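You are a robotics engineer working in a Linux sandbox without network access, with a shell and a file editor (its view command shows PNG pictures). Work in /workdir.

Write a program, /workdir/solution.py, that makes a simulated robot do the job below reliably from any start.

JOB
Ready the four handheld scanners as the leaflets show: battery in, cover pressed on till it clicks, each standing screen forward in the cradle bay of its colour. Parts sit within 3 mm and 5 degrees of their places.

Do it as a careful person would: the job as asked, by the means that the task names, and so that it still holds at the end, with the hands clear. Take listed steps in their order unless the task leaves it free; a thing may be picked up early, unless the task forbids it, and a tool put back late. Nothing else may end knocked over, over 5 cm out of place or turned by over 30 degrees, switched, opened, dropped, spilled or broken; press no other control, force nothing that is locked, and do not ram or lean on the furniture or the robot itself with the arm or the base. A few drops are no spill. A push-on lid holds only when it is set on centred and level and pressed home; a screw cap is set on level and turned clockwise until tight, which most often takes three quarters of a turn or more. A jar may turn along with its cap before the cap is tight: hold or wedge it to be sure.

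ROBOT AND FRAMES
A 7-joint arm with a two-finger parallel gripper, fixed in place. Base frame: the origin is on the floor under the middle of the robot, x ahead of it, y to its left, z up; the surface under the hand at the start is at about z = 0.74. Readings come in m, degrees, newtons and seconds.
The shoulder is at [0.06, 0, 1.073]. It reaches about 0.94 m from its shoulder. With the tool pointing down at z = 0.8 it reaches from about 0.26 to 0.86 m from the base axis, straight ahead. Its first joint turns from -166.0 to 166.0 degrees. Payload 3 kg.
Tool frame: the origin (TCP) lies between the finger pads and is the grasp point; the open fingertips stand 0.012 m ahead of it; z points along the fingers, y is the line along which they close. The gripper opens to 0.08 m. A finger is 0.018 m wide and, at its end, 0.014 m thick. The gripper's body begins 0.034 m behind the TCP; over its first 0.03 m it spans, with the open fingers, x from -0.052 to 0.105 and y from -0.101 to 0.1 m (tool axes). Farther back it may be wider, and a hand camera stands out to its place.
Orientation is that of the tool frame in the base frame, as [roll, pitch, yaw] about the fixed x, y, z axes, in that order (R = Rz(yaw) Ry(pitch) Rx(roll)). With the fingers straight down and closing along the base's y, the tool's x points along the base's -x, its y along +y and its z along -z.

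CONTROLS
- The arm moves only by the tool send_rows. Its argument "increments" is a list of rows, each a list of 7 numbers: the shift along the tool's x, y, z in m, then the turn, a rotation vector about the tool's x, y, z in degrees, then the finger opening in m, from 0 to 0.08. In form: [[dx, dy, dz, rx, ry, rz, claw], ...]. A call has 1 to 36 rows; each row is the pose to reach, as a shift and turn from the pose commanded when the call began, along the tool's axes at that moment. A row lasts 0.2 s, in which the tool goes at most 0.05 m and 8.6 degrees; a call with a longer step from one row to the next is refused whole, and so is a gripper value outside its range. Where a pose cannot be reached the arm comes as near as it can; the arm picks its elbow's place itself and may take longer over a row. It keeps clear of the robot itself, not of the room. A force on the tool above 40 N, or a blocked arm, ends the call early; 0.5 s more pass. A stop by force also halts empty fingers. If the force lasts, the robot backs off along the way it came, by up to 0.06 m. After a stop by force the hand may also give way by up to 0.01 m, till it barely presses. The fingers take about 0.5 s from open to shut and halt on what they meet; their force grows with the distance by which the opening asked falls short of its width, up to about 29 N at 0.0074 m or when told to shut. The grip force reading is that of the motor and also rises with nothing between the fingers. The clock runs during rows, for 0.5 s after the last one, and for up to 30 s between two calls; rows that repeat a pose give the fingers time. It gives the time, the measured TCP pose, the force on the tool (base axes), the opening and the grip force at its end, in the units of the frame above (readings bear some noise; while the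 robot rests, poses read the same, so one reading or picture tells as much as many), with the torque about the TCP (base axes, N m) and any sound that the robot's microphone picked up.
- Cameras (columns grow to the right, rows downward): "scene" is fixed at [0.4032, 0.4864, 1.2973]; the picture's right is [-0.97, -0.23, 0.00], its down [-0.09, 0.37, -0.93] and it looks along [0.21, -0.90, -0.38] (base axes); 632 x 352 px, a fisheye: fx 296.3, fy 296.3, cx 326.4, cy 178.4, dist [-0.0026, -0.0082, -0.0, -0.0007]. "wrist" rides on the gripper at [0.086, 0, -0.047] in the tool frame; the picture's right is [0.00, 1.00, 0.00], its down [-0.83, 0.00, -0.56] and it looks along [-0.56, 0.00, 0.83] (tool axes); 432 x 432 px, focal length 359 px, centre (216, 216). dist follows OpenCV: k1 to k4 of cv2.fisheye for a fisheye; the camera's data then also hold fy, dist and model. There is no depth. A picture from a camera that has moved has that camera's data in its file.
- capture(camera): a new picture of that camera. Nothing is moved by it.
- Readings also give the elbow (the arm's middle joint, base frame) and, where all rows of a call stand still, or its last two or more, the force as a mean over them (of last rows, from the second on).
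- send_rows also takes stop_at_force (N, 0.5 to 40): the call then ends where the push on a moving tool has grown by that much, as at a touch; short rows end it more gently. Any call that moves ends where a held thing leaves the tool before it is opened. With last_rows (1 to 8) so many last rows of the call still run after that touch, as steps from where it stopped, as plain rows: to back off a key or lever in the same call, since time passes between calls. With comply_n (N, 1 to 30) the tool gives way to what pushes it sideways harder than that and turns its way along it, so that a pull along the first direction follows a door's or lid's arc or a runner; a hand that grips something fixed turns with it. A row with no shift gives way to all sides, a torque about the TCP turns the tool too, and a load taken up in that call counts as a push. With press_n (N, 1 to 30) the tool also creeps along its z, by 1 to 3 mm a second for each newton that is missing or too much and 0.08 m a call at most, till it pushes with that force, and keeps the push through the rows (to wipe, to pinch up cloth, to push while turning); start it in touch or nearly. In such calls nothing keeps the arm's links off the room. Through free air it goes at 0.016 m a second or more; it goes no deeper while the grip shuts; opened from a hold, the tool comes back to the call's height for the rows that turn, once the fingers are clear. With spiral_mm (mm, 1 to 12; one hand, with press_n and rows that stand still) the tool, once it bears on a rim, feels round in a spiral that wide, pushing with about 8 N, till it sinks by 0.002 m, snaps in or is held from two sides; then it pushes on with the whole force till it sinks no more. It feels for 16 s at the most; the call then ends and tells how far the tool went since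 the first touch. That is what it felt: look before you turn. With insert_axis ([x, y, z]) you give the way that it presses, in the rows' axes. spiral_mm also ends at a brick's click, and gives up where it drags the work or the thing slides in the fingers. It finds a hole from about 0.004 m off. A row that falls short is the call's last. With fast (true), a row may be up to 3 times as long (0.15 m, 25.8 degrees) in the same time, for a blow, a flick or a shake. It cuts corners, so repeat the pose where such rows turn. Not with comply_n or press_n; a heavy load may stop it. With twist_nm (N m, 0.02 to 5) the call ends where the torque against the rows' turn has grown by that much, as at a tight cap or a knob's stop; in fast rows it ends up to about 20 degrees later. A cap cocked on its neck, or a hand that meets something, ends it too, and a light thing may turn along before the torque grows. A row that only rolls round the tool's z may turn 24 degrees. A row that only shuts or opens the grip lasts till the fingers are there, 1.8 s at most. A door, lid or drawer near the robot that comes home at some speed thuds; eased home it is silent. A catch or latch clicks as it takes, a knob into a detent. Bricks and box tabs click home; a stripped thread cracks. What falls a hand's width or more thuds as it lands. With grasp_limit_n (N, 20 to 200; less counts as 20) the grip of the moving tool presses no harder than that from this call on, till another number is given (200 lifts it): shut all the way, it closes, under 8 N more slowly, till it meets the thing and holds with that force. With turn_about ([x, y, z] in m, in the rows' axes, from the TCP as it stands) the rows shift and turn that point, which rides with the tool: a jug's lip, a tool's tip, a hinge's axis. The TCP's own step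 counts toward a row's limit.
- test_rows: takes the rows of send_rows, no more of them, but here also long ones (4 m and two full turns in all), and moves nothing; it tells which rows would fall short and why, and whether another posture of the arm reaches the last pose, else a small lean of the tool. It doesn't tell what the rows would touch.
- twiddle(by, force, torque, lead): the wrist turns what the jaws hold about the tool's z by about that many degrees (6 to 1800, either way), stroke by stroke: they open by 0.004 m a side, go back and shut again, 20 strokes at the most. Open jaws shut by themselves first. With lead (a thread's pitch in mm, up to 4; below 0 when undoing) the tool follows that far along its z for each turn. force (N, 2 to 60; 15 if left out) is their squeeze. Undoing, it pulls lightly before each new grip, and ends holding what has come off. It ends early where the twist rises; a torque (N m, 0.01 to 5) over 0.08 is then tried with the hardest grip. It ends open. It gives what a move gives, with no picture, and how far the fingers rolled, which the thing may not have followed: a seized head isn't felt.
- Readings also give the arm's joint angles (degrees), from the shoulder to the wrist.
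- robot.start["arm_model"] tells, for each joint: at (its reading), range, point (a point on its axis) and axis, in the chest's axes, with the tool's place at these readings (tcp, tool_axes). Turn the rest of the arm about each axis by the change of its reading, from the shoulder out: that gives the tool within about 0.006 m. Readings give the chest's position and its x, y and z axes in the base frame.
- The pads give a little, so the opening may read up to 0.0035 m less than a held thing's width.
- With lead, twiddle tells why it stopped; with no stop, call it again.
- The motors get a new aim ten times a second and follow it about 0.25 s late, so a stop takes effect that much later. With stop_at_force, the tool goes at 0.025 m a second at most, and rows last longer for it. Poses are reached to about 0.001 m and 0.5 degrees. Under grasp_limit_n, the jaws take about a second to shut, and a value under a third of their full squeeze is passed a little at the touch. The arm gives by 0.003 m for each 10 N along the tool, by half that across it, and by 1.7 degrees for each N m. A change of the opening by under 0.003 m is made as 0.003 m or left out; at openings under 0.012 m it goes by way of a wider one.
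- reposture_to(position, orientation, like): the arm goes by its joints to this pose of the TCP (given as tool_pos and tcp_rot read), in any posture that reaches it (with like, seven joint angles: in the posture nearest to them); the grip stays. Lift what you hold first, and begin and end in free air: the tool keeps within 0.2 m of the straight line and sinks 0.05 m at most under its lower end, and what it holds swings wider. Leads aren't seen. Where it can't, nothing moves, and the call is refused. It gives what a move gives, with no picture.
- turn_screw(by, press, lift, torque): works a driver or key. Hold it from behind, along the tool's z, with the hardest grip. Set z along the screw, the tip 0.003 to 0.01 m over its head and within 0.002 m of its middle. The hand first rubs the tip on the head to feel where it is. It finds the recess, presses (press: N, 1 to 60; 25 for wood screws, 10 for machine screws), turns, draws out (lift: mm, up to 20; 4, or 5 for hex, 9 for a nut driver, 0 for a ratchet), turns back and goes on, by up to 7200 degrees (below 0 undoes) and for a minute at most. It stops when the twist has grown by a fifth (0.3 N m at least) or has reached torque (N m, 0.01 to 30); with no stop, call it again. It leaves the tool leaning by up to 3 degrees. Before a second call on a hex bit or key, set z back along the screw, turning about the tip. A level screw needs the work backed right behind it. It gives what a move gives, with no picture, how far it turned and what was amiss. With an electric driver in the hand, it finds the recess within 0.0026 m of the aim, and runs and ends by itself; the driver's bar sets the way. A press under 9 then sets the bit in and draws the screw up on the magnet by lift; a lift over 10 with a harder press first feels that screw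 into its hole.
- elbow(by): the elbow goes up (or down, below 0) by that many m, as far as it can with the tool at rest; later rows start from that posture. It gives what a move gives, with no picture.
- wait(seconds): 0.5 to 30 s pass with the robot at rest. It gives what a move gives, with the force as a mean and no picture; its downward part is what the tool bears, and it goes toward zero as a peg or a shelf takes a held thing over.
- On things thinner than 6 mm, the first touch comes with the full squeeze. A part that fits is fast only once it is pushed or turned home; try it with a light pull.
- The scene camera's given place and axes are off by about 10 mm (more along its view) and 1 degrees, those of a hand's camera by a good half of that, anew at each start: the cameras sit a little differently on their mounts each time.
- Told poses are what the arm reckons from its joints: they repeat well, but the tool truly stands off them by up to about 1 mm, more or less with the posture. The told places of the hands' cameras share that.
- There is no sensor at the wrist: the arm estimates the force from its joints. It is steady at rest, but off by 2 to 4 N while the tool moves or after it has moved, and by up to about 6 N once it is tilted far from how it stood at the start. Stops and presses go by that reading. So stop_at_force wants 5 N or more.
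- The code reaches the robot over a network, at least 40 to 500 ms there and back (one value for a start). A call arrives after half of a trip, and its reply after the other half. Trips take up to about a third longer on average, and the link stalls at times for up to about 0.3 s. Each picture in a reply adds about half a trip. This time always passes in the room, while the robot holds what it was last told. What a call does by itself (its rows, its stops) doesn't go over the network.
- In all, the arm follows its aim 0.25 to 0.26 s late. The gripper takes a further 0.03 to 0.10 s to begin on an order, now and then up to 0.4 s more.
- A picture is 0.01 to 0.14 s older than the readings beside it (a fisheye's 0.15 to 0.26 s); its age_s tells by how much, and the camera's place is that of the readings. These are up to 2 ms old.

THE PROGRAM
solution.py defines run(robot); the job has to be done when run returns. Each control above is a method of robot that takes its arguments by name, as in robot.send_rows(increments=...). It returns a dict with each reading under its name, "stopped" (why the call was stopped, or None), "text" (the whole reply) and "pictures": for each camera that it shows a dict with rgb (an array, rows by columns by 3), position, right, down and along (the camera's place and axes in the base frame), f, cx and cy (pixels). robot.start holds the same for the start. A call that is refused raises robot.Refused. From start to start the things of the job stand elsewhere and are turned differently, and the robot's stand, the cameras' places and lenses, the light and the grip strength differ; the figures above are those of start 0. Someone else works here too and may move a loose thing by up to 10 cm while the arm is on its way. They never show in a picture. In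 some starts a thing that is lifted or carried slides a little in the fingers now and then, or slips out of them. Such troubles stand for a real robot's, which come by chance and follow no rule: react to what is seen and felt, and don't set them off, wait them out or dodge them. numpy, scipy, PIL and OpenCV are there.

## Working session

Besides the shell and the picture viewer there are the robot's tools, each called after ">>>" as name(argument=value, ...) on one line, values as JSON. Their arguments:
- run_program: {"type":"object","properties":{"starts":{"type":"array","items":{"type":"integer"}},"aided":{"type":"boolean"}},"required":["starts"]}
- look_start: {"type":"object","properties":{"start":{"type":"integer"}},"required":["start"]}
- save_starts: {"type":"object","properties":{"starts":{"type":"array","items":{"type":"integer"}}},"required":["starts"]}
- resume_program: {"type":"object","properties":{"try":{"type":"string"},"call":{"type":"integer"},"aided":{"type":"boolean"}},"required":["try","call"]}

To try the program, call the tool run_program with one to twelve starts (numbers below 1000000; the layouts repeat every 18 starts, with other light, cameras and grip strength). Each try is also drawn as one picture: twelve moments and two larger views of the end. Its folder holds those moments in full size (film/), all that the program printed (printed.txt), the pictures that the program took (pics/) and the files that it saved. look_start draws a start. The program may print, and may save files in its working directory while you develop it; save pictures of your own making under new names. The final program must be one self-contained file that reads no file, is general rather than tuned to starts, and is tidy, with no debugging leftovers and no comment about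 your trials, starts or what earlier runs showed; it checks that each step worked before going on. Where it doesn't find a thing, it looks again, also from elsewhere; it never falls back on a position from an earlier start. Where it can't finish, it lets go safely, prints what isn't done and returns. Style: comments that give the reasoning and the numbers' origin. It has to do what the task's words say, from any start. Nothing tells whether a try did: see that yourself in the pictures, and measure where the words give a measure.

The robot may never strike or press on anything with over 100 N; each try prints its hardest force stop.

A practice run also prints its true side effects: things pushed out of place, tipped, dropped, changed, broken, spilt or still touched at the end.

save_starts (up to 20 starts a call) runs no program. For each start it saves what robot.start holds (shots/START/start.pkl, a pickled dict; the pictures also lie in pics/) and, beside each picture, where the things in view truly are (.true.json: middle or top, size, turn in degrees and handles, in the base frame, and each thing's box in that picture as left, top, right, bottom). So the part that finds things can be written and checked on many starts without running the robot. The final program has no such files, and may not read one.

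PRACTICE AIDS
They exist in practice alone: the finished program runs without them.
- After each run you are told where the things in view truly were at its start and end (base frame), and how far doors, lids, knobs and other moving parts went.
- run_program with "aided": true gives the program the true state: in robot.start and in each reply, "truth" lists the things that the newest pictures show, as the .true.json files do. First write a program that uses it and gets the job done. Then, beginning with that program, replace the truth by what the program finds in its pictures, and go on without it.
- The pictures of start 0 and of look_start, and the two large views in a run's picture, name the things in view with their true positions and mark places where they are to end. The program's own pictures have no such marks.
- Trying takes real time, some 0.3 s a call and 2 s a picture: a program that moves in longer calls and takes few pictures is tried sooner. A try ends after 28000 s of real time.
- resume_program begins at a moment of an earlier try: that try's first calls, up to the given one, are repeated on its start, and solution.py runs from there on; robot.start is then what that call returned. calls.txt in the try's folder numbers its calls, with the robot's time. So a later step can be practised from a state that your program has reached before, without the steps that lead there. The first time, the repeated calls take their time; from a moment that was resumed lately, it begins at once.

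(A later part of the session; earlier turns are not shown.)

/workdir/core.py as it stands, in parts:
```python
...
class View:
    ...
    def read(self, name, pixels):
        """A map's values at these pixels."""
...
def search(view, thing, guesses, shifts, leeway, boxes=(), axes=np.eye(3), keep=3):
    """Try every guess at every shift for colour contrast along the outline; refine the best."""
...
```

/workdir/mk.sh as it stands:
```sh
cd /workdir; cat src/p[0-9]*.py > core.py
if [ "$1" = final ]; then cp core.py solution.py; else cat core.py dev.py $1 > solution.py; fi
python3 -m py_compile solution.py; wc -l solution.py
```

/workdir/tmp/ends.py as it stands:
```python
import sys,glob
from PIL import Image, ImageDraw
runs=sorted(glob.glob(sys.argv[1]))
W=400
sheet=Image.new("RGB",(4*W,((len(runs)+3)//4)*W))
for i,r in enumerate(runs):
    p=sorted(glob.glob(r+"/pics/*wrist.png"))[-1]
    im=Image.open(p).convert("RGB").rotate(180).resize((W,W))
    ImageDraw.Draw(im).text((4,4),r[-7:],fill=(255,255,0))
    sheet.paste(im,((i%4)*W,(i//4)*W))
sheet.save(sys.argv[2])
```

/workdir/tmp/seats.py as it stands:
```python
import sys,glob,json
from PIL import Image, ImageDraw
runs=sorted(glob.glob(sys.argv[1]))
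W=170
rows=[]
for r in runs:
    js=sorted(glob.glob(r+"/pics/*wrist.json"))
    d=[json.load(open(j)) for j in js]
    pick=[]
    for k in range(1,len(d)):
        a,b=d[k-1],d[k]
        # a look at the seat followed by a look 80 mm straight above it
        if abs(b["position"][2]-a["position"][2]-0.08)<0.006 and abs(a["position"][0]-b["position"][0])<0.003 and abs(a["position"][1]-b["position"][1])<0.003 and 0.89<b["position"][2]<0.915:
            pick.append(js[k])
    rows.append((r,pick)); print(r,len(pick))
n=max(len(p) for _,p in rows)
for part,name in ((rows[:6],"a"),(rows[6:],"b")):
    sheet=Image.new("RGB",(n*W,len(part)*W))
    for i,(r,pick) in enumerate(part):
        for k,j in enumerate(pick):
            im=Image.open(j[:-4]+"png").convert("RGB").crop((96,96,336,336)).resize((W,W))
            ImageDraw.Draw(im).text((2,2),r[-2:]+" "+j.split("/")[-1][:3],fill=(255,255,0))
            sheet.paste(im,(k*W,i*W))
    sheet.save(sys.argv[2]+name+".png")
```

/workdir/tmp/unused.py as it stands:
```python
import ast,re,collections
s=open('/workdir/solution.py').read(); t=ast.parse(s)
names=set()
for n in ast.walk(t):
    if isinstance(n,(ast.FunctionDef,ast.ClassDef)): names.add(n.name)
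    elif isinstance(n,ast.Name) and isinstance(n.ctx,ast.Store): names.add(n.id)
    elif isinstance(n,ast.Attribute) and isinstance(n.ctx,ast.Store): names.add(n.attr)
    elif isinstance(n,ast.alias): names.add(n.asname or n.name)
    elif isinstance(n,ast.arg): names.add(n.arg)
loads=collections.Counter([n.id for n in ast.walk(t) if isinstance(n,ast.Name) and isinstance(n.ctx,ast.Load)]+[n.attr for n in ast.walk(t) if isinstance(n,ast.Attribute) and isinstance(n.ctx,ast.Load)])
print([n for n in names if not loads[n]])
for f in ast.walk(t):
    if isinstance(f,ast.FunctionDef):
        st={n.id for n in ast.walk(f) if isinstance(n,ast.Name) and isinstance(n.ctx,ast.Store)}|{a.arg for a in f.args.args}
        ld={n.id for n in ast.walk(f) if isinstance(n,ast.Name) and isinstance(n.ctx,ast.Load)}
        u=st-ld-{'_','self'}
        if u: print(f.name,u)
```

>>> run_program(starts=[85,94,71,42,51,46,56,59,66,79,75,32], aided=true)

```text
start 85: the program ran to its end; ended at 542 s after 321 calls; force stops 0; side effects: none; picture: runs/042_start85/film.png
truly, at the start (base frame, m): yellow handheld scanner middle [0.607, -0.044, 0.752], turned 101.0 degrees; blue battery middle [0.631, 0.214, 0.748], turned 86.0 degrees; red handheld scanner middle [0.604, 0.061, 0.752], turned 78.0 degrees; blue battery middle [0.777, 0.336, 0.748], turned -85.0 degrees; green handheld scanner middle [0.614, -0.157, 0.752], turned 105.0 degrees; blue battery middle [0.771, 0.242, 0.748], turned -34.0 degrees; white handheld scanner middle [0.42, 0.177, 0.752], turned -42.0 degrees; blue battery middle [0.581, 0.391, 0.748], turned 62.0 degrees; black battery cover middle [0.628, -0.313, 0.746], turned -102.0 degrees; black battery cover middle [0.478, -0.287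, 0.746], turned 22.0 degrees; black battery cover middle [0.759, -0.264, 0.746], turned 106.0 degrees; black battery cover middle [0.785, -0.379, 0.746], turned -18.0 degrees
truly, at the end (base frame, m): yellow handheld scanner middle [0.781, 0.131, 0.831], turned 90.0 degrees; red handheld scanner middle [0.78, 0.044, 0.831], turned 90.0 degrees; green handheld scanner middle [0.781, -0.044, 0.831], turned 90.0 degrees; white handheld scanner middle [0.781, -0.133, 0.831], turned 90.0 degrees

start 94: the program ran to its end; ended at 483 s after 282 calls; force stops 0; side effects: none; picture: runs/042_start94/film.png
truly, at the start (base frame, m): yellow handheld scanner middle [0.543, 0.414, 0.752], turned 112.0 degrees; blue battery middle [0.346, 0.575, 0.748], turned -80.0 degrees; red handheld scanner middle [0.38, 0.738, 0.752], turned -25.0 degrees; blue battery middle [0.288, 0.423, 0.748], turned 160.0 degrees; green handheld scanner middle [0.713, 0.323, 0.752], turned 124.0 degrees; blue battery middle [0.252, 0.654, 0.748], turned 156.0 degrees; white handheld scanner middle [0.433, 0.524, 0.752], turned 151.0 degrees; blue battery middle [0.167, 0.725, 0.748], turned 19.0 degrees; black battery cover middle [0.421, 0.234, 0.746], turned 88.0 degrees; black battery cover middle [0.646, 0.21, 0.746], turned 45.0 degrees; black battery cover middle [0.372, 0.326, 0.746], turned 45.0 degrees; black battery cover middle [0.816, 0.16, 0.746], turned 56.0 degrees
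truly, at the end (base frame, m): yellow handheld scanner middle [0.493, 0.681, 0.831], turned 135.0 degrees; red handheld scanner middle [0.556, 0.619, 0.831], turned 135.0 degrees; green handheld scanner middle [0.617, 0.556, 0.831], turned 135.0 degrees; white handheld scanner middle [0.68, 0.494, 0.831], turned 135.0 degrees; black battery cover middle [0.506, 0.694, 0.835], turned 135.0 degrees

start 71: the program ran to its end; ended at 519 s after 294 calls; force stops 0; side effects: none; picture: runs/042_start71/film.png
truly, at the start (base frame, m): yellow handheld scanner middle [0.628, -0.091, 0.752], turned 94.0 degrees; blue battery middle [0.47, -0.019, 0.748], turned 44.0 degrees; red handheld scanner middle [0.5, 0.166, 0.752], turned -11.0 degrees; blue battery middle [0.403, 0.186, 0.748], turned 178.0 degrees; green handheld scanner middle [0.628, -0.23, 0.752], turned 44.0 degrees; blue battery middle [0.65, 0.141, 0.748], turned -173.0 degrees; white handheld scanner middle [0.625, 0.008, 0.752], turned 85.0 degrees; blue battery middle [0.612, 0.35, 0.748], turned 101.0 degrees; black battery cover middle [0.67, -0.485, 0.746], turned 30.0 degrees; black battery cover middle [0.451, -0.169, 0.746], turned -80.0 degrees; black battery cover middle [0.474, -0.394, 0.746], turned -13.0 degrees; black battery cover middle [0.609, -0.358, 0.746], turned 68.0 degrees
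truly, at the end (base frame, m): yellow handheld scanner middle [0.779, 0.082, 0.831], turned 90.0 degrees; red handheld scanner middle [0.779, -0.006, 0.831], turned 90.0 degrees; green handheld scanner middle [0.78, -0.094, 0.831], turned 90.0 degrees; white handheld scanner middle [0.78, -0.182, 0.831], turned 90.0 degrees; black battery cover middle [0.798, 0.082, 0.835], turned -90.0 degrees; black battery cover middle [0.798, -0.006, 0.835], turned -90.0 degrees; black battery cover middle [0.798, -0.094, 0.835], turned 90.0 degrees
Setback: the fingers did not get the cover.

start 42: the program ran to its end; ended at 446 s after 283 calls; force stops 0; side effects: none; picture: runs/042_start42/film.png
truly, at the start (base frame, m): yellow handheld scanner middle [0.624, 0.066, 0.752], turned 91.0 degrees; blue battery middle [0.498, 0.069, 0.748], turned 159.0 degrees; red handheld scanner middle [0.464, 0.287, 0.752], turned 95.0 degrees; blue battery middle [0.475, 0.199, 0.748], turned 71.0 degrees; green handheld scanner middle [0.611, -0.026, 0.752], turned 76.0 degrees; blue battery middle [0.572, 0.376, 0.748], turned -42.0 degrees; white handheld scanner middle [0.633, 0.167, 0.752], turned 91.0 degrees; blue battery middle [0.532, 0.473, 0.748], turned -174.0 degrees; black battery cover middle [0.512, -0.188, 0.746], turned -56.0 degrees; black battery cover middle [0.606, -0.15, 0.746], turned 3.0 degrees; black battery cover middle [0.693, -0.349, 0.746], turned 166.0 degrees; black battery cover middle [0.693, -0.153, 0.746], turned 155.0 degrees
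truly, at the end (base frame, m): yellow handheld scanner middle [0.78, 0.232, 0.831], turned 90.0 degrees; red handheld scanner middle [0.779, 0.145, 0.831], turned 90.0 degrees; green handheld scanner middle [0.78, 0.056, 0.831], turned 90.0 degrees; white handheld scanner middle [0.78, -0.032, 0.831], turned 89.0 degrees; black battery cover middle [0.798, 0.232, 0.835], turned -90.0 degrees

start 51: the program ran to its end; ended at 590 s after 318 calls; force stops 0; side effects: none; picture: runs/042_start51/film.png
truly, at the start (base frame, m): yellow handheld scanner middle [0.602, 0.044, 0.752], turned 90.0 degrees; blue battery middle [0.65, 0.417, 0.748], turned -157.0 degrees; red handheld scanner middle [0.55, 0.276, 0.752], turned -126.0 degrees; blue battery middle [0.679, 0.201, 0.748], turned 179.0 degrees; green handheld scanner middle [0.597, -0.039, 0.752], turned 91.0 degrees; blue battery middle [0.408, 0.328, 0.748], turned -112.0 degrees; white handheld scanner middle [0.558, 0.122, 0.752], turned -87.0 degrees; blue battery middle [0.518, 0.529, 0.748], turned 19.0 degrees; black battery cover middle [0.668, -0.312, 0.746], turned -99.0 degrees; black battery cover middle [0.382, -0.159, 0.746], turned 178.0 degrees; black battery cover middle [0.46, -0.043, 0.746], turned 173.0 degrees; black battery cover middle [0.725, -0.216, 0.746], turned -111.0 degrees
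truly, at the end (base frame, m): yellow handheld scanner middle [0.78, 0.232, 0.831], turned 90.0 degrees; red handheld scanner middle [0.78, 0.143, 0.831], turned 90.0 degrees; green handheld scanner middle [0.78, 0.055, 0.831], turned 90.0 degrees; white handheld scanner middle [0.78, -0.033, 0.831], turned 90.0 degrees; black battery cover middle [0.799, 0.232, 0.835], turned -90.0 degrees
Setback: the fingers did not get the battery.

start 46: the program ran to its end; ended at 572 s after 298 calls; force stops 0; side effects: none; picture: runs/042_start46/film.png
truly, at the start (base frame, m): yellow handheld scanner middle [0.633, 0.006, 0.752], turned 79.0 degrees; blue battery middle [0.681, 0.33, 0.748], turned 87.0 degrees; red handheld scanner middle [0.566, 0.238, 0.752], turned -24.0 degrees; green handheld scanner middle [0.685, -0.295, 0.752], turned 0.0 degrees; blue battery middle [0.449, 0.329, 0.748], turned -119.0 degrees; white handheld scanner middle [0.551, 0.106, 0.752], turned -88.0 degrees; blue battery middle [0.644, 0.486, 0.748], turned 85.0 degrees; black battery cover middle [0.479, -0.024, 0.746], turned -79.0 degrees; black battery cover middle [0.599, -0.344, 0.746], turned 145.0 degrees; black battery cover middle [0.788, -0.252, 0.746], turned -137.0 degrees; black battery cover middle [0.482, -0.111, 0.746], turned -11.0 degrees
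truly, at the end (base frame, m): yellow handheld scanner middle [0.78, 0.182, 0.831], turned 90.0 degrees; red handheld scanner middle [0.781, 0.093, 0.831], turned 90.0 degrees; green handheld scanner middle [0.78, 0.006, 0.831], turned 90.0 degrees; white handheld scanner middle [0.781, -0.082, 0.831], turned 90.0 degrees; black battery cover middle [0.799, 0.182, 0.835], turned -90.0 degrees

start 56: the program ran to its end; ended at 648 s after 368 calls; force stops 0; side effects: none; picture: runs/042_start56/film.png
truly, at the start (base frame, m): yellow handheld scanner middle [0.327, 0.386, 0.752], turned -168.0 degrees; blue battery middle [0.126, 0.795, 0.748], turned 146.0 degrees; red handheld scanner middle [0.237, 0.565, 0.752], turned 146.0 degrees; blue battery middle [0.059, 0.701, 0.748], turned -145.0 degrees; green handheld scanner middle [0.455, 0.229, 0.752], turned 93.0 degrees; blue battery middle [0.193, 0.686, 0.748], turned -146.0 degrees; white handheld scanner middle [0.36, 0.658, 0.752], turned 54.0 degrees; blue battery middle [0.214, 0.765, 0.748], turned 69.0 degrees; black battery cover middle [0.657, 0.374, 0.746], turned 133.0 degrees; black battery cover middle [0.745, 0.207, 0.746], turned 129.0 degrees; black battery cover middle [0.567, 0.471, 0.746], turned 26.0 degrees; black battery cover middle [0.732, 0.33, 0.746], turned 74.0 degrees
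truly, at the end (base frame, m): yellow handheld scanner middle [0.458, 0.717, 0.831], turned 135.0 degrees; red handheld scanner middle [0.52, 0.654, 0.831], turned 135.0 degrees; green handheld scanner middle [0.583, 0.591, 0.831], turned 135.0 degrees; white handheld scanner middle [0.645, 0.529, 0.831], turned 135.0 degrees; black battery cover middle [0.471, 0.73, 0.835], turned 135.0 degrees
Setback: the battery slipped out of the fingers.
Setback: there is no way to take the battery.

start 59: the program ran to its end; ended at 614 s after 335 calls; force stops 0; side effects: none; picture: runs/042_start59/film.png
truly, at the start (base frame, m): yellow handheld scanner middle [0.416, 0.431, 0.752], turned 143.0 degrees; blue battery middle [0.251, 0.611, 0.748], turned 151.0 degrees; red handheld scanner middle [0.332, 0.577, 0.752], turned -52.0 degrees; blue battery middle [0.088, 0.685, 0.748], turned -177.0 degrees; green handheld scanner middle [0.62, 0.398, 0.752], turned -64.0 degrees; blue battery middle [0.217, 0.818, 0.748], turned 85.0 degrees; white handheld scanner middle [0.407, 0.54, 0.752], turned 135.0 degrees; blue battery middle [0.311, 0.706, 0.748], turned -34.0 degrees; black battery cover middle [0.713, 0.318, 0.746], turned 54.0 degrees; black battery cover middle [0.799, 0.244, 0.746], turned 133.0 degrees; black battery cover middle [0.805, 0.394, 0.746], turned -130.0 degrees; black battery cover middle [0.618, 0.129, 0.746], turned -15.0 degrees
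truly, at the end (base frame, m): yellow handheld scanner middle [0.458, 0.716, 0.831], turned 135.0 degrees; red handheld scanner middle [0.52, 0.653, 0.831], turned 135.0 degrees; green handheld scanner middle [0.583, 0.591, 0.831], turned 135.0 degrees; white handheld scanner middle [0.645, 0.529, 0.831], turned 135.0 degrees; black battery cover middle [0.534, 0.666, 0.835], turned -45.0 degrees; black battery cover middle [0.596, 0.605, 0.835], turned -45.0 degrees; black battery cover middle [0.658, 0.542, 0.835], turned 135.0 degrees; black battery cover middle [0.471, 0.729, 0.835], turned -45.0 degrees

start 66: the program ran to its end; ended at 650 s after 354 calls; force stops 0; side effects: none; picture: runs/042_start66/film.png
truly, at the start (base frame, m): yellow handheld scanner middle [0.534, 0.012, 0.752], turned -97.0 degrees; blue battery middle [0.677, 0.298, 0.748], turned -150.0 degrees; red handheld scanner middle [0.625, 0.179, 0.752], turned 89.0 degrees; blue battery middle [0.562, 0.351, 0.748], turned 7.0 degrees; green handheld scanner middle [0.743, -0.188, 0.752], turned 72.0 degrees; blue battery middle [0.64, 0.44, 0.748], turned -160.0 degrees; white handheld scanner middle [0.616, 0.098, 0.752], turned 91.0 degrees; blue battery middle [0.79, 0.343, 0.748], turned 51.0 degrees; black battery cover middle [0.534, -0.343, 0.746], turned -25.0 degrees; black battery cover middle [0.574, -0.236, 0.746], turned -36.0 degrees; black battery cover middle [0.399, -0.028, 0.746], turned 69.0 degrees; black battery cover middle [0.676, -0.335, 0.746], turned -21.0 degrees
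truly, at the end (base frame, m): yellow handheld scanner middle [0.78, 0.182, 0.831], turned 90.0 degrees; red handheld scanner middle [0.78, 0.094, 0.831], turned 90.0 degrees; green handheld scanner middle [0.78, 0.006, 0.831], turned 90.0 degrees; white handheld scanner middle [0.78, -0.082, 0.831], turned 90.0 degrees; black battery cover middle [0.799, -0.082, 0.835], turned -90.0 degrees
Setback: the fingers did not get the cover.

start 79: the program ran to its end; ended at 563 s after 330 calls; force stops 0; side effects: none; picture: runs/042_start79/film.png
truly, at the start (base frame, m): yellow handheld scanner middle [0.441, 0.359, 0.752], turned -44.0 degrees; blue battery middle [0.269, 0.739, 0.748], turned -52.0 degrees; red handheld scanner middle [0.321, 0.598, 0.752], turned -155.0 degrees; blue battery middle [0.164, 0.683, 0.748], turned -150.0 degrees; green handheld scanner middle [0.567, 0.381, 0.752], turned 135.0 degrees; blue battery middle [0.271, 0.501, 0.748], turned 39.0 degrees; white handheld scanner middle [0.386, 0.435, 0.752], turned 141.0 degrees; blue battery middle [0.24, 0.815, 0.748], turned 62.0 degrees; black battery cover middle [0.574, 0.251, 0.746], turned -14.0 degrees; black battery cover middle [0.495, 0.16, 0.746], turned 133.0 degrees; black battery cover middle [0.747, 0.381, 0.746], turned -14.0 degrees; black battery cover middle [0.834, 0.289, 0.746], turned 59.0 degrees
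truly, at the end (base frame, m): yellow handheld scanner middle [0.494, 0.68, 0.831], turned 135.0 degrees; red handheld scanner middle [0.556, 0.619, 0.831], turned 135.0 degrees; green handheld scanner middle [0.618, 0.556, 0.831], turned 135.0 degrees; white handheld scanner middle [0.681, 0.494, 0.831], turned 135.0 degrees; black battery cover middle [0.694, 0.507, 0.835], turned 135.0 degrees
Setback: the red scanner cannot be made out in the fingers.

start 75: the program ran to its end; ended at 536 s after 312 calls; force stops 0; side effects: none; picture: runs/042_start75/film.png
truly, at the start (base frame, m): yellow handheld scanner middle [0.468, -0.126, 0.752], turned -167.0 degrees; blue battery middle [0.728, 0.393, 0.748], turned -173.0 degrees; red handheld scanner middle [0.449, 0.383, 0.752], turned 112.0 degrees; blue battery middle [0.715, 0.523, 0.748], turned 150.0 degrees; green handheld scanner middle [0.636, 0.008, 0.752], turned 90.0 degrees; blue battery middle [0.513, 0.521, 0.748], turned 179.0 degrees; white handheld scanner middle [0.608, 0.127, 0.752], turned -2.0 degrees; blue battery middle [0.566, 0.336, 0.748], turned 1.0 degrees; black battery cover middle [0.679, -0.092, 0.746], turned 153.0 degrees; black battery cover middle [0.686, -0.288, 0.746], turned 13.0 degrees; black battery cover middle [0.503, 0.046, 0.746], turned 136.0 degrees; black battery cover middle [0.775, -0.167, 0.746], turned -91.0 degrees
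truly, at the end (base frame, m): yellow handheld scanner middle [0.781, 0.282, 0.831], turned 90.0 degrees; red handheld scanner middle [0.78, 0.193, 0.831], turned 90.0 degrees; green handheld scanner middle [0.781, 0.106, 0.831], turned 90.0 degrees; white handheld scanner middle [0.78, 0.018, 0.831], turned 90.0 degrees; black battery cover middle [0.799, 0.282, 0.835], turned 90.0 degrees
Setback: the fingers did not get the cover.

start 32: the program ran to its end; ended at 499 s after 302 calls; force stops 0; side effects: none; picture: runs/042_start32/film.png
truly, at the start (base frame, m): yellow handheld scanner middle [0.599, 0.031, 0.752], turned 105.0 degrees; blue battery middle [0.744, 0.352, 0.748], turned -104.0 degrees; red handheld scanner middle [0.442, 0.282, 0.752], turned 51.0 degrees; blue battery middle [0.742, 0.474, 0.748], turned 20.0 degrees; green handheld scanner middle [0.423, -0.005, 0.752], turned 73.0 degrees; blue battery middle [0.645, 0.401, 0.748], turned 179.0 degrees; white handheld scanner middle [0.617, 0.257, 0.752], turned 150.0 degrees; blue battery middle [0.515, 0.52, 0.748], turned 106.0 degrees; black battery cover middle [0.445, -0.202, 0.746], turned 107.0 degrees; black battery cover middle [0.533, -0.215, 0.746], turned 11.0 degrees; black battery cover middle [0.639, -0.106, 0.746], turned 91.0 degrees; black battery cover middle [0.67, -0.198, 0.746], turned 135.0 degrees
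truly, at the end (base frame, m): yellow handheld scanner middle [0.781, 0.231, 0.831], turned 90.0 degrees; red handheld scanner middle [0.78, 0.143, 0.831], turned 90.0 degrees; green handheld scanner middle [0.78, 0.055, 0.831], turned 90.0 degrees; white handheld scanner middle [0.78, -0.033, 0.831], turned 90.0 degrees; black battery cover middle [0.799, 0.231, 0.835], turned 90.0 degrees
```

```bash
cd /workdir && grep -B3 "passed its limit" runs/0[23]*/log.txt | cut -c1-260; echo; python3 - <<'E'
import glob,re
for f in sorted(glob.glob('runs/042*/log.txt')):
    t=open(f).read(); out=[]
    for seg in t.split('RAISE_UP')[1:]:
        a=seg.split('MEASURE_HANG')
        cs=re.findall(r' o ([\d.]+) ([\d.]+) q',a[0])
        m=re.search(r'-> measure_hang \(True, \(\[(.*?)\], \[(.*?)\]',a[1]) if len(a)>1 else None
        fs=[c[1] for c in cs]
        from scipy.spatial.transform import Rotation as R; import numpy as np
        p=''
        if m and 'SETBACK' not in a[1].split('-> measure_hang')[0]:
            M=R.from_euler('xyz',eval(m.group(2)),degrees=True).as_matrix(); v=-M[2::-2,0]; p='%.0f'%np.degrees(np.arctan2(v[1],v[0]))
        out.append('%s/%sN->%s%s'%(fs[-2],fs[-1],p or 'X','t'*len(re.findall('TURN_ON_TAIL',seg))))
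    print(f[5:16],*out)
E
```

```text
runs/022_start0/log.txt-SET_DOWN cpu 1963
runs/022_start0/log.txt-   c2918 send 9  t 6023.2 [507.8, 301.6, 821.7] F [0.3, 0.0, -1.7] o 0.0559 28.9 q [18, 24, 15, 129, -12, 28, -36] ['mean force: [-0.13, -0.06, -1.88]']
runs/022_start0/log.txt-  LOOK v637 c2919
runs/022_start0/log.txt:   c2920 send 13 {'stop_at_force': 7} t 6026.9 [507.5, 302.1, 764.3] F [0.2, 0.6, -2.7] o 0.0559 28.7 q [22, 32, 10, 127, -14, 22, -35] ['stops so far: 1, the hardest at 40 N', 'stopped in row 13: the force on the tool passed its limit 
--
runs/030_start17/log.txt-   c439 send 18 {'stop_at_force': 7} t 855.9 [501.5, 166.6, 757.8] F [1.5, 0.7, -0.4] o 0.069 0.0 q [28, 27, -5, 140, 10, 14, -66] 
runs/030_start17/log.txt-  -> lower [0.1, 0.3, 0.2] [-0.18, 0.0]
runs/030_start17/log.txt-  -> reach_for ([0.472, 20.647, 0.758, 58.833, 0.0], (0.0694), (0.0554))
runs/030_start17/log.txt:   c440 send 2  t 856.8 [501.4, 166.5, 758.3] F [1.2, 1.6, 0.4] o 0.0612 5.6 q [28, 26, -5, 140, 10, 14, -67] ['stops so far: 1, the hardest at 40 N', 'stopped in row 1: the force on the tool passed its limit at 40 N (the readings are 

042_start32 5.8/5.1N->12 5.6/5.7N->11 8.4/7.0N->-1 5.6/5.5N->12
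042_start42 9.1/6.9N->-1 9.4/5.8N->3 9.5/6.8N->1 6.4/6.3N->6
042_start46 7.0/6.3N->-0 6.5/6.6N->-2 7.0/7.0N->-0 7.0/6.3N->-2
042_start51 5.7/5.3N->12 5.4/5.8N->8 6.0/5.4N->13 5.5/4.9N->12
042_start56 5.4/5.3N->22 5.8/5.0N->16 5.4/5.7N->14 5.8/5.3N->12
042_start59 7.6/7.9N->10t 7.4/7.3N->11 8.1/7.4N->1t 7.9/7.4N->1t
042_start66 6.5/6.9N->2 7.0/7.5N->-1 7.4/7.1N->-5 6.6/7.1N->-4
042_start71 9.5/8.3N->-10 8.5/9.1N->-12 5.5/5.0N->13 8.7/8.5N->-2
042_start75 7.8/7.6N->-2t 7.7/7.8N->-1 5.7/4.1N->16 8.0/7.5N->-1
042_start79 6.4/6.7N->12 9.8/9.5N->X 9.8/6.4N->5 9.8/6.4N->4 6.6/6.8N->8
042_start85 6.5/5.4N->3 6.9/6.4N->4 7.0/6.2N->-0 7.2/7.4N->-9
042_start94 6.2/6.3N->18 5.5/5.6N->13 5.9/5.8N->11 5.8/5.4N->13
```

```bash
cd /workdir && python3 - <<'E'
import glob,re,collections
import numpy as np
from scipy.spatial.transform import Rotation as R
rows=[]
for f in sorted(glob.glob('runs/0[2-4]*/log.txt')):
    if f<'runs/024': continue
    t=open(f).read()
    for seg in t.split('RAISE_UP')[1:]:
        a=seg.split('MEASURE_HANG')
        if len(a)<2 or '-> reach_for' not in a[0]: continue
        cs=[float(c) for c in re.findall(r' o [\d.]+ ([\d.]+) q',a[0].split('-> reach_for')[1])]
        m=re.search(r'-> measure_hang \(True, \(\[(.*?)\], \[(.*?)\]',a[1])
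        p=None
        if m and 'SETBACK' not in a[1].split('-> measure_hang')[0]:
            M=R.from_euler('xyz',eval(m.group(2)),degrees=True).as_matrix(); v=-M[2::-2,0]; p=np.degrees(np.arctan2(v[1],v[0]))
        rows.append((cs[-2],p,len(cs)//2-1,f,cs[2:-1:2]))
for lo in np.arange(4,12):
    r=[x for x in rows if lo<=x[0]<lo+1]
    if r: ps=[x[1] for x in r if x[1] is not None]; print(lo,len(r),'unseen',len(r)-len(ps),'pitch',np.percentile(ps,[0,10,50,90,100]).round() if ps else '')
print(collections.Counter(x[2] for x in rows))
for x in rows:
    if x[1] is None or x[0]>9: print(x[3][5:16],x[4],None if x[1] is None else round(x[1]),end=' | ')
E
```

```text
5 117 unseen 0 pitch [-2.  8. 12. 16. 23.]
6 109 unseen 0 pitch [-4.  1.  7. 16. 24.]
7 78 unseen 0 pitch [-19.  -7.   1.   8.  30.]
8 60 unseen 0 pitch [-16.  -8.  -1.   7.  21.]
9 20 unseen 1 pitch [-10.  -7.   3.  12.  26.]
10 1 unseen 0 pitch [-3. -3. -3. -3. -3.]
11 3 unseen 1 pitch [-5. -4. -2.  0.  1.]
Counter({2: 233, 3: 55, 1: 37, 4: 31, 6: 22, 5: 7, 7: 4})
024_start20 [5.1, 11.7] 1 | 024_start20 [5.0, 11.6] None | 024_start20 [4.9, 12.8] 1 | 024_start29 [4.6, 10.8] -3 | 024_start29 [4.8, 11.3] -5 | 026_start1/ [3.8, 9.4] 9 | 026_start23 [3.5, 9.6] 14 | 026_start23 [3.8, 9.6] 10 | 028_start16 [4.8, 9.1] -7 | 028_start16 [4.7, 9.3] -7 | 028_start16 [4.6, 9.2] 11 | 029_start1/ [4.4, 9.7] 3 | 030_start2/ [5.3, 9.3] 1 | 042_start42 [3.6, 9.1] -1 | 042_start42 [3.4, 9.4] 3 | 042_start42 [3.5, 9.5] 1 | 042_start71 [4.9, 12.4, 9.5] -10 | 042_start79 [3.7, 9.8] None | 042_start79 [4.1, 9.8] 5 | 042_start79 [4.8, 9.8] 4 | 
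```

```bash
cd /workdir && sh mk.sh final && awk 'length>100' solution.py | wc -l && python3 tmp/unused.py; grep -n -i "trial\|INJECT\|open(\|pickle\|truth" solution.py; rm -rf tmp/src_043; cp -r src tmp/src_043; md5sum solution.py; diff tmp/final_037.py solution.py | grep '^>' | cut -c3-
```

```text
2057 solution.py
0
['_', '__init__', 'run']
d1e3ffee872b2922dfaa8b948b72cbe8  solution.py
def calibrate(camera, groups, boxes_but):
    """Find the camera's error from groups of (thing on the table, its matches in several views).
    Only the right error makes the views of each group agree on where the thing lies. Gives by how
    much the table is higher than was thought, and all the matches as they are with that error.
    # The unknowns are that error, the table's height, and an x, y and yaw for each group.
    leeway = (0.007,) * 3 + (0.7,) * 3 + (0.002,) + (0.02, 0.02, 10) * len(groups)
    values = np.zeros(len(leeway))
    owners, matches = zip(*[(k, match) for k, (_, own) in enumerate(groups) for match in own])

    def poses(guess):
        return [nudge(thing.pose, np.array([x, y, guess[6], 0, 0, yaw]), np.eye(3))
                for (thing, _), (x, y, yaw) in zip(groups, guess[7:].reshape(-1, 3))]
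        error, placed = frame(guess[:3], guess[3:6]), poses(guess)
        return np.concatenate([match.misfit(placed[k], error) for k, match in zip(owners, matches)])
        camera.error, placed = frame(values[:3], values[3:6]), poses(values)
            matches = [Match(match.view, groups[k][0], placed[k], 3, boxes_but([groups[k][0]]))
                       for k, match in zip(owners, matches)]
    return values[6], matches
    def sightings(self, scanner, views):
        """The good matches of a scanner in those of the views that show most of it."""
        matches = [search(view, scanner, [scanner.pose], table_shifts(6), ANYHOW,
                          self.boxes([scanner]))[1] for view in views]
        return [match for match in matches if match and match.quality > GOOD and match.seen > 0.65]

    def calibrate(self, wide, close):
        """Calibrate the camera on the scanners in these views. Tells whether the views agree.

        Close views from all round fix the camera's place. Its roll takes views from far apart,
        for over a short way the arm's own 1 mm of error passes for a degree or more of it.
        """
        # A scanner may be moved between the two sets of views, so each set has its own groups.
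        groups = [(scanner, self.sightings(scanner, views))
                  for views, scanner in product((wide, close), self.scanners) if not scanner.lost]
        if any(matches for _, matches in groups):
            rise, matches = calibrate(self.camera, groups, self.boxes)
            agreeing = [match.view for match in matches if match.quality > GOOD]
            # That 1 mm is 2 px from close by, so one close view in six may well disagree.
            if (len(agreeing) >= 0.8 * len(matches)
                    and len(set(agreeing) & set(close)) >= max(4, len(close) - 1)):
                self.camera.table += rise
                self.camera.doubt = 0.001
                return True
        self.camera.error = np.eye(4)
        return False

        self.calibrate(views)
    def calibrate(self, wide):
            azimuth = polar(aim_of(scanner.pose))[1]
            aims = [viewpoint(top, azimuth + turn, pitch, distance)
                    for turn, pitch, distance in ROUND_VIEWS]
            close = [self.view_from(aim) for aim in aims
                     if self.plan.room([aim], WIDE, bench.boxes()) > 0.015]
            if bench.calibrate(wide, close):
```

>>> run_program(starts=[96,97,98,99,100,101,102,103,104,105,106,107])

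```text
start 96: the program ran to its end; ended at 445 s after 265 calls; force stops 0; side effects: none; picture: runs/043_start96/film.png
truly, at the start (base frame, m): yellow handheld scanner middle [0.624, 0.066, 0.752], turned 91.0 degrees; blue battery middle [0.498, 0.069, 0.748], turned 159.0 degrees; red handheld scanner middle [0.464, 0.287, 0.752], turned 95.0 degrees; blue battery middle [0.475, 0.199, 0.748], turned 71.0 degrees; green handheld scanner middle [0.611, -0.026, 0.752], turned 76.0 degrees; blue battery middle [0.572, 0.375, 0.748], turned -42.0 degrees; white handheld scanner middle [0.633, 0.167, 0.752], turned 91.0 degrees; blue battery middle [0.532, 0.472, 0.748], turned -174.0 degrees; black battery cover middle [0.512, -0.188, 0.746], turned -56.0 degrees; black battery cover middle [0.606, -0.15, 0.746], turned 3.0 degrees; black battery cover middle [0.693, -0.35, 0.746], turned 166.0 degrees; black battery cover middle [0.692, -0.153, 0.746], turned 155.0 degrees
truly, at the end (base frame, m): yellow handheld scanner middle [0.78, 0.232, 0.831], turned 90.0 degrees; red handheld scanner middle [0.781, 0.144, 0.831], turned 90.0 degrees; green handheld scanner middle [0.78, 0.056, 0.831], turned 90.0 degrees; white handheld scanner middle [0.781, -0.032, 0.831], turned 90.0 degrees; black battery cover middle [0.799, 0.232, 0.835], turned -90.0 degrees

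start 97: the program ran to its end; ended at 518 s after 297 calls; force stops 0; side effects: none; picture: runs/043_start97/film.png
truly, at the start (base frame, m): yellow handheld scanner middle [0.441, 0.359, 0.752], turned -44.0 degrees; blue battery middle [0.269, 0.739, 0.748], turned -52.0 degrees; red handheld scanner middle [0.321, 0.598, 0.752], turned -155.0 degrees; blue battery middle [0.164, 0.683, 0.748], turned -150.0 degrees; green handheld scanner middle [0.567, 0.381, 0.752], turned 135.0 degrees; blue battery middle [0.271, 0.501, 0.748], turned 39.0 degrees; white handheld scanner middle [0.386, 0.435, 0.752], turned 141.0 degrees; blue battery middle [0.24, 0.815, 0.748], turned 62.0 degrees; black battery cover middle [0.574, 0.251, 0.746], turned -14.0 degrees; black battery cover middle [0.495, 0.16, 0.746], turned 133.0 degrees; black battery cover middle [0.747, 0.381, 0.746], turned -14.0 degrees; black battery cover middle [0.834, 0.289, 0.746], turned 59.0 degrees
truly, at the end (base frame, m): yellow handheld scanner middle [0.493, 0.681, 0.831], turned 135.0 degrees; red handheld scanner middle [0.556, 0.618, 0.831], turned 135.0 degrees; green handheld scanner middle [0.618, 0.556, 0.831], turned 135.0 degrees; white handheld scanner middle [0.68, 0.494, 0.831], turned 135.0 degrees; black battery cover middle [0.631, 0.569, 0.835], turned -45.0 degrees; black battery cover middle [0.693, 0.507, 0.835], turned 135.0 degrees

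start 98: the program ran to its end; ended at 638 s after 346 calls; force stops 0; side effects: none; picture: runs/043_start98/film.png
truly, at the start (base frame, m): yellow handheld scanner middle [0.534, 0.12, 0.752], turned 121.0 degrees; blue battery middle [0.572, 0.323, 0.748], turned 152.0 degrees; red handheld scanner middle [0.62, 0.232, 0.752], turned 90.0 degrees; blue battery middle [0.43, 0.246, 0.748], turned -127.0 degrees; green handheld scanner middle [0.626, -0.023, 0.752], turned 82.0 degrees; blue battery middle [0.504, 0.476, 0.748], turned -88.0 degrees; white handheld scanner middle [0.707, 0.327, 0.752], turned 98.0 degrees; blue battery middle [0.598, 0.419, 0.748], turned -161.0 degrees; black battery cover middle [0.518, -0.142, 0.746], turned 11.0 degrees; black battery cover middle [0.528, -0.238, 0.746], turned -18.0 degrees; black battery cover middle [0.639, -0.114, 0.746], turned -81.0 degrees; black battery cover middle [0.696, -0.215, 0.746], turned 9.0 degrees
truly, at the end (base frame, m): yellow handheld scanner middle [0.78, 0.232, 0.831], turned 90.0 degrees; red handheld scanner middle [0.78, 0.144, 0.831], turned 90.0 degrees; green handheld scanner middle [0.78, 0.056, 0.831], turned 90.0 degrees; white handheld scanner middle [0.781, -0.033, 0.831], turned 90.0 degrees; black battery cover middle [0.799, 0.232, 0.835], turned 90.0 degrees; black battery cover middle [0.798, 0.144, 0.835], turned -90.0 degrees; black battery cover middle [0.798, 0.056, 0.835], turned -90.0 degrees; black battery cover middle [0.799, -0.033, 0.835], turned 90.0 degrees
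Setback: the battery slipped out of the fingers.
Setback: the battery slipped out of the fingers.
Setback: the battery slipped out of the fingers.

start 99: the program ran to its end; ended at 569 s after 276 calls; force stops 0; side effects: none; picture: runs/043_start99/film.png
truly, at the start (base frame, m): yellow handheld scanner middle [0.616, 0.34, 0.752], turned 151.0 degrees; blue battery middle [0.41, 0.346, 0.748], turned 27.0 degrees; red handheld scanner middle [0.535, 0.206, 0.752], turned -85.0 degrees; blue battery middle [0.689, 0.192, 0.748], turned -147.0 degrees; green handheld scanner middle [0.499, -0.084, 0.752], turned -152.0 degrees; blue battery middle [0.743, 0.522, 0.748], turned 7.0 degrees; white handheld scanner middle [0.634, 0.047, 0.752], turned 95.0 degrees; blue battery middle [0.772, 0.311, 0.748], turned 143.0 degrees; black battery cover middle [0.615, -0.331, 0.746], turned 160.0 degrees; black battery cover middle [0.511, -0.332, 0.746], turned -171.0 degrees; black battery cover middle [0.704, -0.213, 0.746], turned -36.0 degrees
truly, at the end (base frame, m): yellow handheld scanner middle [0.78, 0.182, 0.831], turned 90.0 degrees; red handheld scanner middle [0.78, 0.093, 0.831], turned 90.0 degrees; green handheld scanner middle [0.78, 0.006, 0.831], turned 90.0 degrees; white handheld scanner middle [0.78, -0.082, 0.831], turned 90.0 degrees; black battery cover middle [0.798, 0.094, 0.835], turned -90.0 degrees; black battery cover middle [0.799, 0.182, 0.835], turned -90.0 degrees; black battery cover middle [0.798, 0.006, 0.835], turned -90.0 degrees; black battery cover middle [0.799, -0.082, 0.835], turned -90.0 degrees

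start 100: the program ran to its end; ended at 551 s after 289 calls; force stops 0; side effects: none; picture: runs/043_start100/film.png
truly, at the start (base frame, m): yellow handheld scanner middle [0.633, 0.006, 0.752], turned 79.0 degrees; blue battery middle [0.681, 0.33, 0.748], turned 87.0 degrees; red handheld scanner middle [0.566, 0.238, 0.752], turned -24.0 degrees; blue battery middle [0.786, 0.394, 0.748], turned -33.0 degrees; green handheld scanner middle [0.685, -0.295, 0.752], turned 0.0 degrees; blue battery middle [0.448, 0.329, 0.748], turned -119.0 degrees; white handheld scanner middle [0.551, 0.106, 0.752], turned -88.0 degrees; blue battery middle [0.644, 0.486, 0.748], turned 85.0 degrees; black battery cover middle [0.479, -0.024, 0.746], turned -79.0 degrees; black battery cover middle [0.6, -0.344, 0.746], turned 145.0 degrees; black battery cover middle [0.788, -0.252, 0.746], turned -137.0 degrees; black battery cover middle [0.482, -0.11, 0.746], turned -11.0 degrees
truly, at the end (base frame, m): yellow handheld scanner middle [0.781, 0.182, 0.831], turned 90.0 degrees; red handheld scanner middle [0.781, 0.094, 0.831], turned 90.0 degrees; green handheld scanner middle [0.781, 0.006, 0.831], turned 90.0 degrees; white handheld scanner middle [0.781, -0.082, 0.831], turned 90.0 degrees; black battery cover middle [0.799, 0.182, 0.835], turned -90.0 degrees; black battery cover middle [0.799, 0.094, 0.835], turned 90.0 degrees

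start 101: the program ran to its end; ended at 518 s after 298 calls; force stops 0; side effects: none; picture: runs/043_start101/film.png
truly, at the start (base frame, m): yellow handheld scanner middle [0.627, -0.052, 0.752], turned 93.0 degrees; blue battery middle [0.447, 0.206, 0.748], turned -175.0 degrees; red handheld scanner middle [0.593, 0.164, 0.752], turned 56.0 degrees; blue battery middle [0.762, 0.326, 0.748], turned 179.0 degrees; green handheld scanner middle [0.624, -0.128, 0.752], turned 89.0 degrees; blue battery middle [0.688, 0.353, 0.748], turned 113.0 degrees; white handheld scanner middle [0.512, 0.055, 0.752], turned 89.0 degrees; blue battery middle [0.443, 0.336, 0.748], turned 99.0 degrees; black battery cover middle [0.615, -0.209, 0.746], turned 109.0 degrees; black battery cover middle [0.48, -0.341, 0.746], turned -155.0 degrees; black battery cover middle [0.754, -0.284, 0.746], turned 67.0 degrees; black battery cover middle [0.708, -0.4, 0.746], turned 16.0 degrees
truly, at the end (base frame, m): yellow handheld scanner middle [0.78, 0.132, 0.831], turned 90.0 degrees; red handheld scanner middle [0.78, 0.043, 0.831], turned 90.0 degrees; green handheld scanner middle [0.78, -0.045, 0.831], turned 90.0 degrees; white handheld scanner middle [0.781, -0.132, 0.831], turned 90.0 degrees; black battery cover middle [0.799, -0.132, 0.835], turned 90.0 degrees; black battery cover middle [0.799, -0.045, 0.835], turned 90.0 degrees

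start 102: the program ran to its end; ended at 517 s after 306 calls; force stops 0; side effects: none; picture: runs/043_start102/film.png
truly, at the start (base frame, m): yellow handheld scanner middle [0.534, 0.012, 0.752], turned -97.0 degrees; blue battery middle [0.677, 0.298, 0.748], turned -150.0 degrees; red handheld scanner middle [0.625, 0.179, 0.752], turned 89.0 degrees; blue battery middle [0.562, 0.351, 0.748], turned 7.0 degrees; green handheld scanner middle [0.743, -0.188, 0.752], turned 72.0 degrees; blue battery middle [0.64, 0.44, 0.748], turned -160.0 degrees; white handheld scanner middle [0.616, 0.098, 0.752], turned 91.0 degrees; blue battery middle [0.79, 0.343, 0.748], turned 51.0 degrees; black battery cover middle [0.534, -0.343, 0.746], turned -25.0 degrees; black battery cover middle [0.574, -0.236, 0.746], turned -36.0 degrees; black battery cover middle [0.399, -0.028, 0.746], turned 69.0 degrees; black battery cover middle [0.676, -0.335, 0.746], turned -21.0 degrees
truly, at the end (base frame, m): yellow handheld scanner middle [0.779, 0.182, 0.831], turned 90.0 degrees; red handheld scanner middle [0.78, 0.094, 0.831], turned 90.0 degrees; green handheld scanner middle [0.78, 0.006, 0.831], turned 90.0 degrees; white handheld scanner middle [0.78, -0.082, 0.831], turned 90.0 degrees
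Setback: the fingers met something beside the cover.
Setback: the cover is no longer where it was.

start 103: the program ran to its end; ended at 549 s after 333 calls; force stops 0; side effects: none; picture: runs/043_start103/film.png
truly, at the start (base frame, m): yellow handheld scanner middle [0.607, -0.045, 0.752], turned 101.0 degrees; blue battery middle [0.631, 0.213, 0.748], turned 86.0 degrees; red handheld scanner middle [0.604, 0.06, 0.752], turned 78.0 degrees; blue battery middle [0.777, 0.335, 0.748], turned -85.0 degrees; green handheld scanner middle [0.614, -0.157, 0.752], turned 105.0 degrees; blue battery middle [0.771, 0.242, 0.748], turned -34.0 degrees; white handheld scanner middle [0.42, 0.177, 0.752], turned -42.0 degrees; blue battery middle [0.581, 0.39, 0.748], turned 62.0 degrees; black battery cover middle [0.628, -0.313, 0.746], turned -102.0 degrees; black battery cover middle [0.478, -0.288, 0.746], turned 22.0 degrees; black battery cover middle [0.759, -0.265, 0.746], turned 106.0 degrees; black battery cover middle [0.784, -0.379, 0.746], turned -18.0 degrees
truly, at the end (base frame, m): yellow handheld scanner middle [0.78, 0.132, 0.831], turned 90.0 degrees; red handheld scanner middle [0.78, 0.044, 0.831], turned 90.0 degrees; green handheld scanner middle [0.78, -0.045, 0.831], turned 90.0 degrees; white handheld scanner middle [0.78, -0.133, 0.831], turned 90.0 degrees; black battery cover middle [0.799, 0.132, 0.835], turned 90.0 degrees
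Setback: there is no way to take the battery.

start 104: the program ran to its end; ended at 630 s after 367 calls; force stops 0; side effects: none; picture: runs/043_start104/film.png
truly, at the start (base frame, m): yellow handheld scanner middle [0.599, 0.031, 0.752], turned 105.0 degrees; blue battery middle [0.744, 0.352, 0.748], turned -104.0 degrees; red handheld scanner middle [0.441, 0.282, 0.752], turned 51.0 degrees; blue battery middle [0.742, 0.475, 0.748], turned 20.0 degrees; green handheld scanner middle [0.423, -0.005, 0.752], turned 73.0 degrees; blue battery middle [0.644, 0.401, 0.748], turned 179.0 degrees; white handheld scanner middle [0.617, 0.258, 0.752], turned 150.0 degrees; black battery cover middle [0.445, -0.201, 0.746], turned 107.0 degrees; black battery cover middle [0.533, -0.215, 0.746], turned 11.0 degrees; black battery cover middle [0.639, -0.106, 0.746], turned 91.0 degrees; black battery cover middle [0.67, -0.198, 0.746], turned 135.0 degrees
truly, at the end (base frame, m): yellow handheld scanner middle [0.779, 0.232, 0.831], turned 90.0 degrees; red handheld scanner middle [0.78, 0.144, 0.831], turned 90.0 degrees; green handheld scanner middle [0.781, 0.057, 0.831], turned 90.0 degrees; white handheld scanner middle [0.78, -0.032, 0.831], turned 90.0 degrees; black battery cover middle [0.798, 0.232, 0.835], turned 90.0 degrees; black battery cover middle [0.798, 0.144, 0.835], turned 90.0 degrees
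Setback: the fingers did not get the battery.

start 105: the program ran to its end; ended at 537 s after 293 calls; force stops 0; side effects: none; picture: runs/043_start105/film.png
truly, at the start (base frame, m): yellow handheld scanner middle [0.602, 0.045, 0.752], turned 90.0 degrees; blue battery middle [0.65, 0.417, 0.748], turned -157.0 degrees; red handheld scanner middle [0.549, 0.277, 0.752], turned -126.0 degrees; blue battery middle [0.679, 0.201, 0.748], turned 180.0 degrees; green handheld scanner middle [0.597, -0.039, 0.752], turned 91.0 degrees; blue battery middle [0.407, 0.328, 0.748], turned -112.0 degrees; white handheld scanner middle [0.558, 0.122, 0.752], turned -87.0 degrees; blue battery middle [0.517, 0.53, 0.748], turned 19.0 degrees; black battery cover middle [0.668, -0.311, 0.746], turned -99.0 degrees; black battery cover middle [0.382, -0.159, 0.746], turned 178.0 degrees; black battery cover middle [0.46, -0.043, 0.746], turned 173.0 degrees; black battery cover middle [0.725, -0.216, 0.746], turned -111.0 degrees
truly, at the end (base frame, m): yellow handheld scanner middle [0.78, 0.232, 0.831], turned 90.0 degrees; red handheld scanner middle [0.78, 0.144, 0.831], turned 90.0 degrees; green handheld scanner middle [0.78, 0.056, 0.831], turned 90.0 degrees; white handheld scanner middle [0.78, -0.032, 0.831], turned 90.0 degrees; black battery cover middle [0.799, 0.056, 0.835], turned -90.0 degrees; black battery cover middle [0.799, 0.232, 0.835], turned -90.0 degrees; black battery cover middle [0.799, 0.144, 0.835], turned 90.0 degrees

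start 106: the program ran to its end; ended at 561 s after 320 calls; force stops 0; side effects: none; picture: runs/043_start106/film.png
truly, at the start (base frame, m): yellow handheld scanner middle [0.521, 0.365, 0.752], turned -51.0 degrees; blue battery middle [0.233, 0.622, 0.748], turned -7.0 degrees; red handheld scanner middle [0.38, 0.605, 0.752], turned 111.0 degrees; blue battery middle [0.305, 0.466, 0.748], turned 166.0 degrees; green handheld scanner middle [0.545, 0.222, 0.752], turned -48.0 degrees; blue battery middle [0.353, 0.728, 0.748], turned -103.0 degrees; white handheld scanner middle [0.436, 0.473, 0.752], turned 133.0 degrees; blue battery middle [0.276, 0.803, 0.748], turned 9.0 degrees; black battery cover middle [0.768, 0.133, 0.746], turned -143.0 degrees; black battery cover middle [0.685, 0.262, 0.746], turned -51.0 degrees; black battery cover middle [0.728, 0.327, 0.746], turned 41.0 degrees; black battery cover middle [0.79, 0.24, 0.746], turned -89.0 degrees
truly, at the end (base frame, m): yellow handheld scanner middle [0.529, 0.645, 0.831], turned 135.0 degrees; red handheld scanner middle [0.592, 0.583, 0.831], turned 135.0 degrees; green handheld scanner middle [0.654, 0.52, 0.831], turned 135.0 degrees; white handheld scanner middle [0.716, 0.457, 0.831], turned 135.0 degrees; black battery cover middle [0.605, 0.596, 0.835], turned -45.0 degrees; black battery cover middle [0.542, 0.658, 0.835], turned 135.0 degrees; black battery cover middle [0.667, 0.533, 0.835], turned 135.0 degrees; black battery cover middle [0.729, 0.471, 0.835], turned -45.0 degrees

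start 107: the program ran to its end; ended at 503 s after 291 calls; force stops 0; side effects: none; picture: runs/043_start107/film.png
truly, at the start (base frame, m): yellow handheld scanner middle [0.628, -0.092, 0.752], turned 94.0 degrees; blue battery middle [0.47, -0.02, 0.748], turned 44.0 degrees; red handheld scanner middle [0.5, 0.166, 0.752], turned -11.0 degrees; blue battery middle [0.403, 0.186, 0.748], turned 178.0 degrees; green handheld scanner middle [0.628, -0.231, 0.752], turned 44.0 degrees; blue battery middle [0.65, 0.141, 0.748], turned -173.0 degrees; white handheld scanner middle [0.625, 0.008, 0.752], turned 85.0 degrees; blue battery middle [0.612, 0.35, 0.748], turned 101.0 degrees; black battery cover middle [0.669, -0.485, 0.746], turned 30.0 degrees; black battery cover middle [0.451, -0.169, 0.746], turned -80.0 degrees; black battery cover middle [0.473, -0.394, 0.746], turned -13.0 degrees; black battery cover middle [0.609, -0.358, 0.746], turned 68.0 degrees
truly, at the end (base frame, m): yellow handheld scanner middle [0.78, 0.081, 0.831], turned 90.0 degrees; red handheld scanner middle [0.78, -0.007, 0.831], turned 90.0 degrees; green handheld scanner middle [0.78, -0.095, 0.831], turned 90.0 degrees; white handheld scanner middle [0.781, -0.182, 0.831], turned 90.0 degrees; black battery cover middle [0.799, 0.081, 0.835], turned -90.0 degrees; black battery cover middle [0.798, -0.007, 0.835], turned -90.0 degrees
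Setback: the battery slipped out of the fingers.
```

```bash
cd /workdir && md5sum solution.py && wc -l solution.py && python3 tmp/ends.py 'runs/043_*' tmp/ends043.png; python3 tmp/seats.py 'runs/043_*' tmp/seats043; ls tmp/*043*
```

```text
d1e3ffee872b2922dfaa8b948b72cbe8  solution.py
2057 solution.py
runs/043_start100 8
runs/043_start101 8
runs/043_start102 8
runs/043_start103 8
runs/043_start104 8
runs/043_start105 8
runs/043_start106 8
runs/043_start107 8
runs/043_start96 8
runs/043_start97 8
runs/043_start98 8
runs/043_start99 8
tmp/ends043.png
tmp/seats043a.png
tmp/seats043b.png

tmp/src_043:
p1_head.py
p2_things.py
p3_see.py
p4_find.py
p5_arm.py
p6_bench.py
p6c_hunt.py
p7_plan.py
p8_job.py
```

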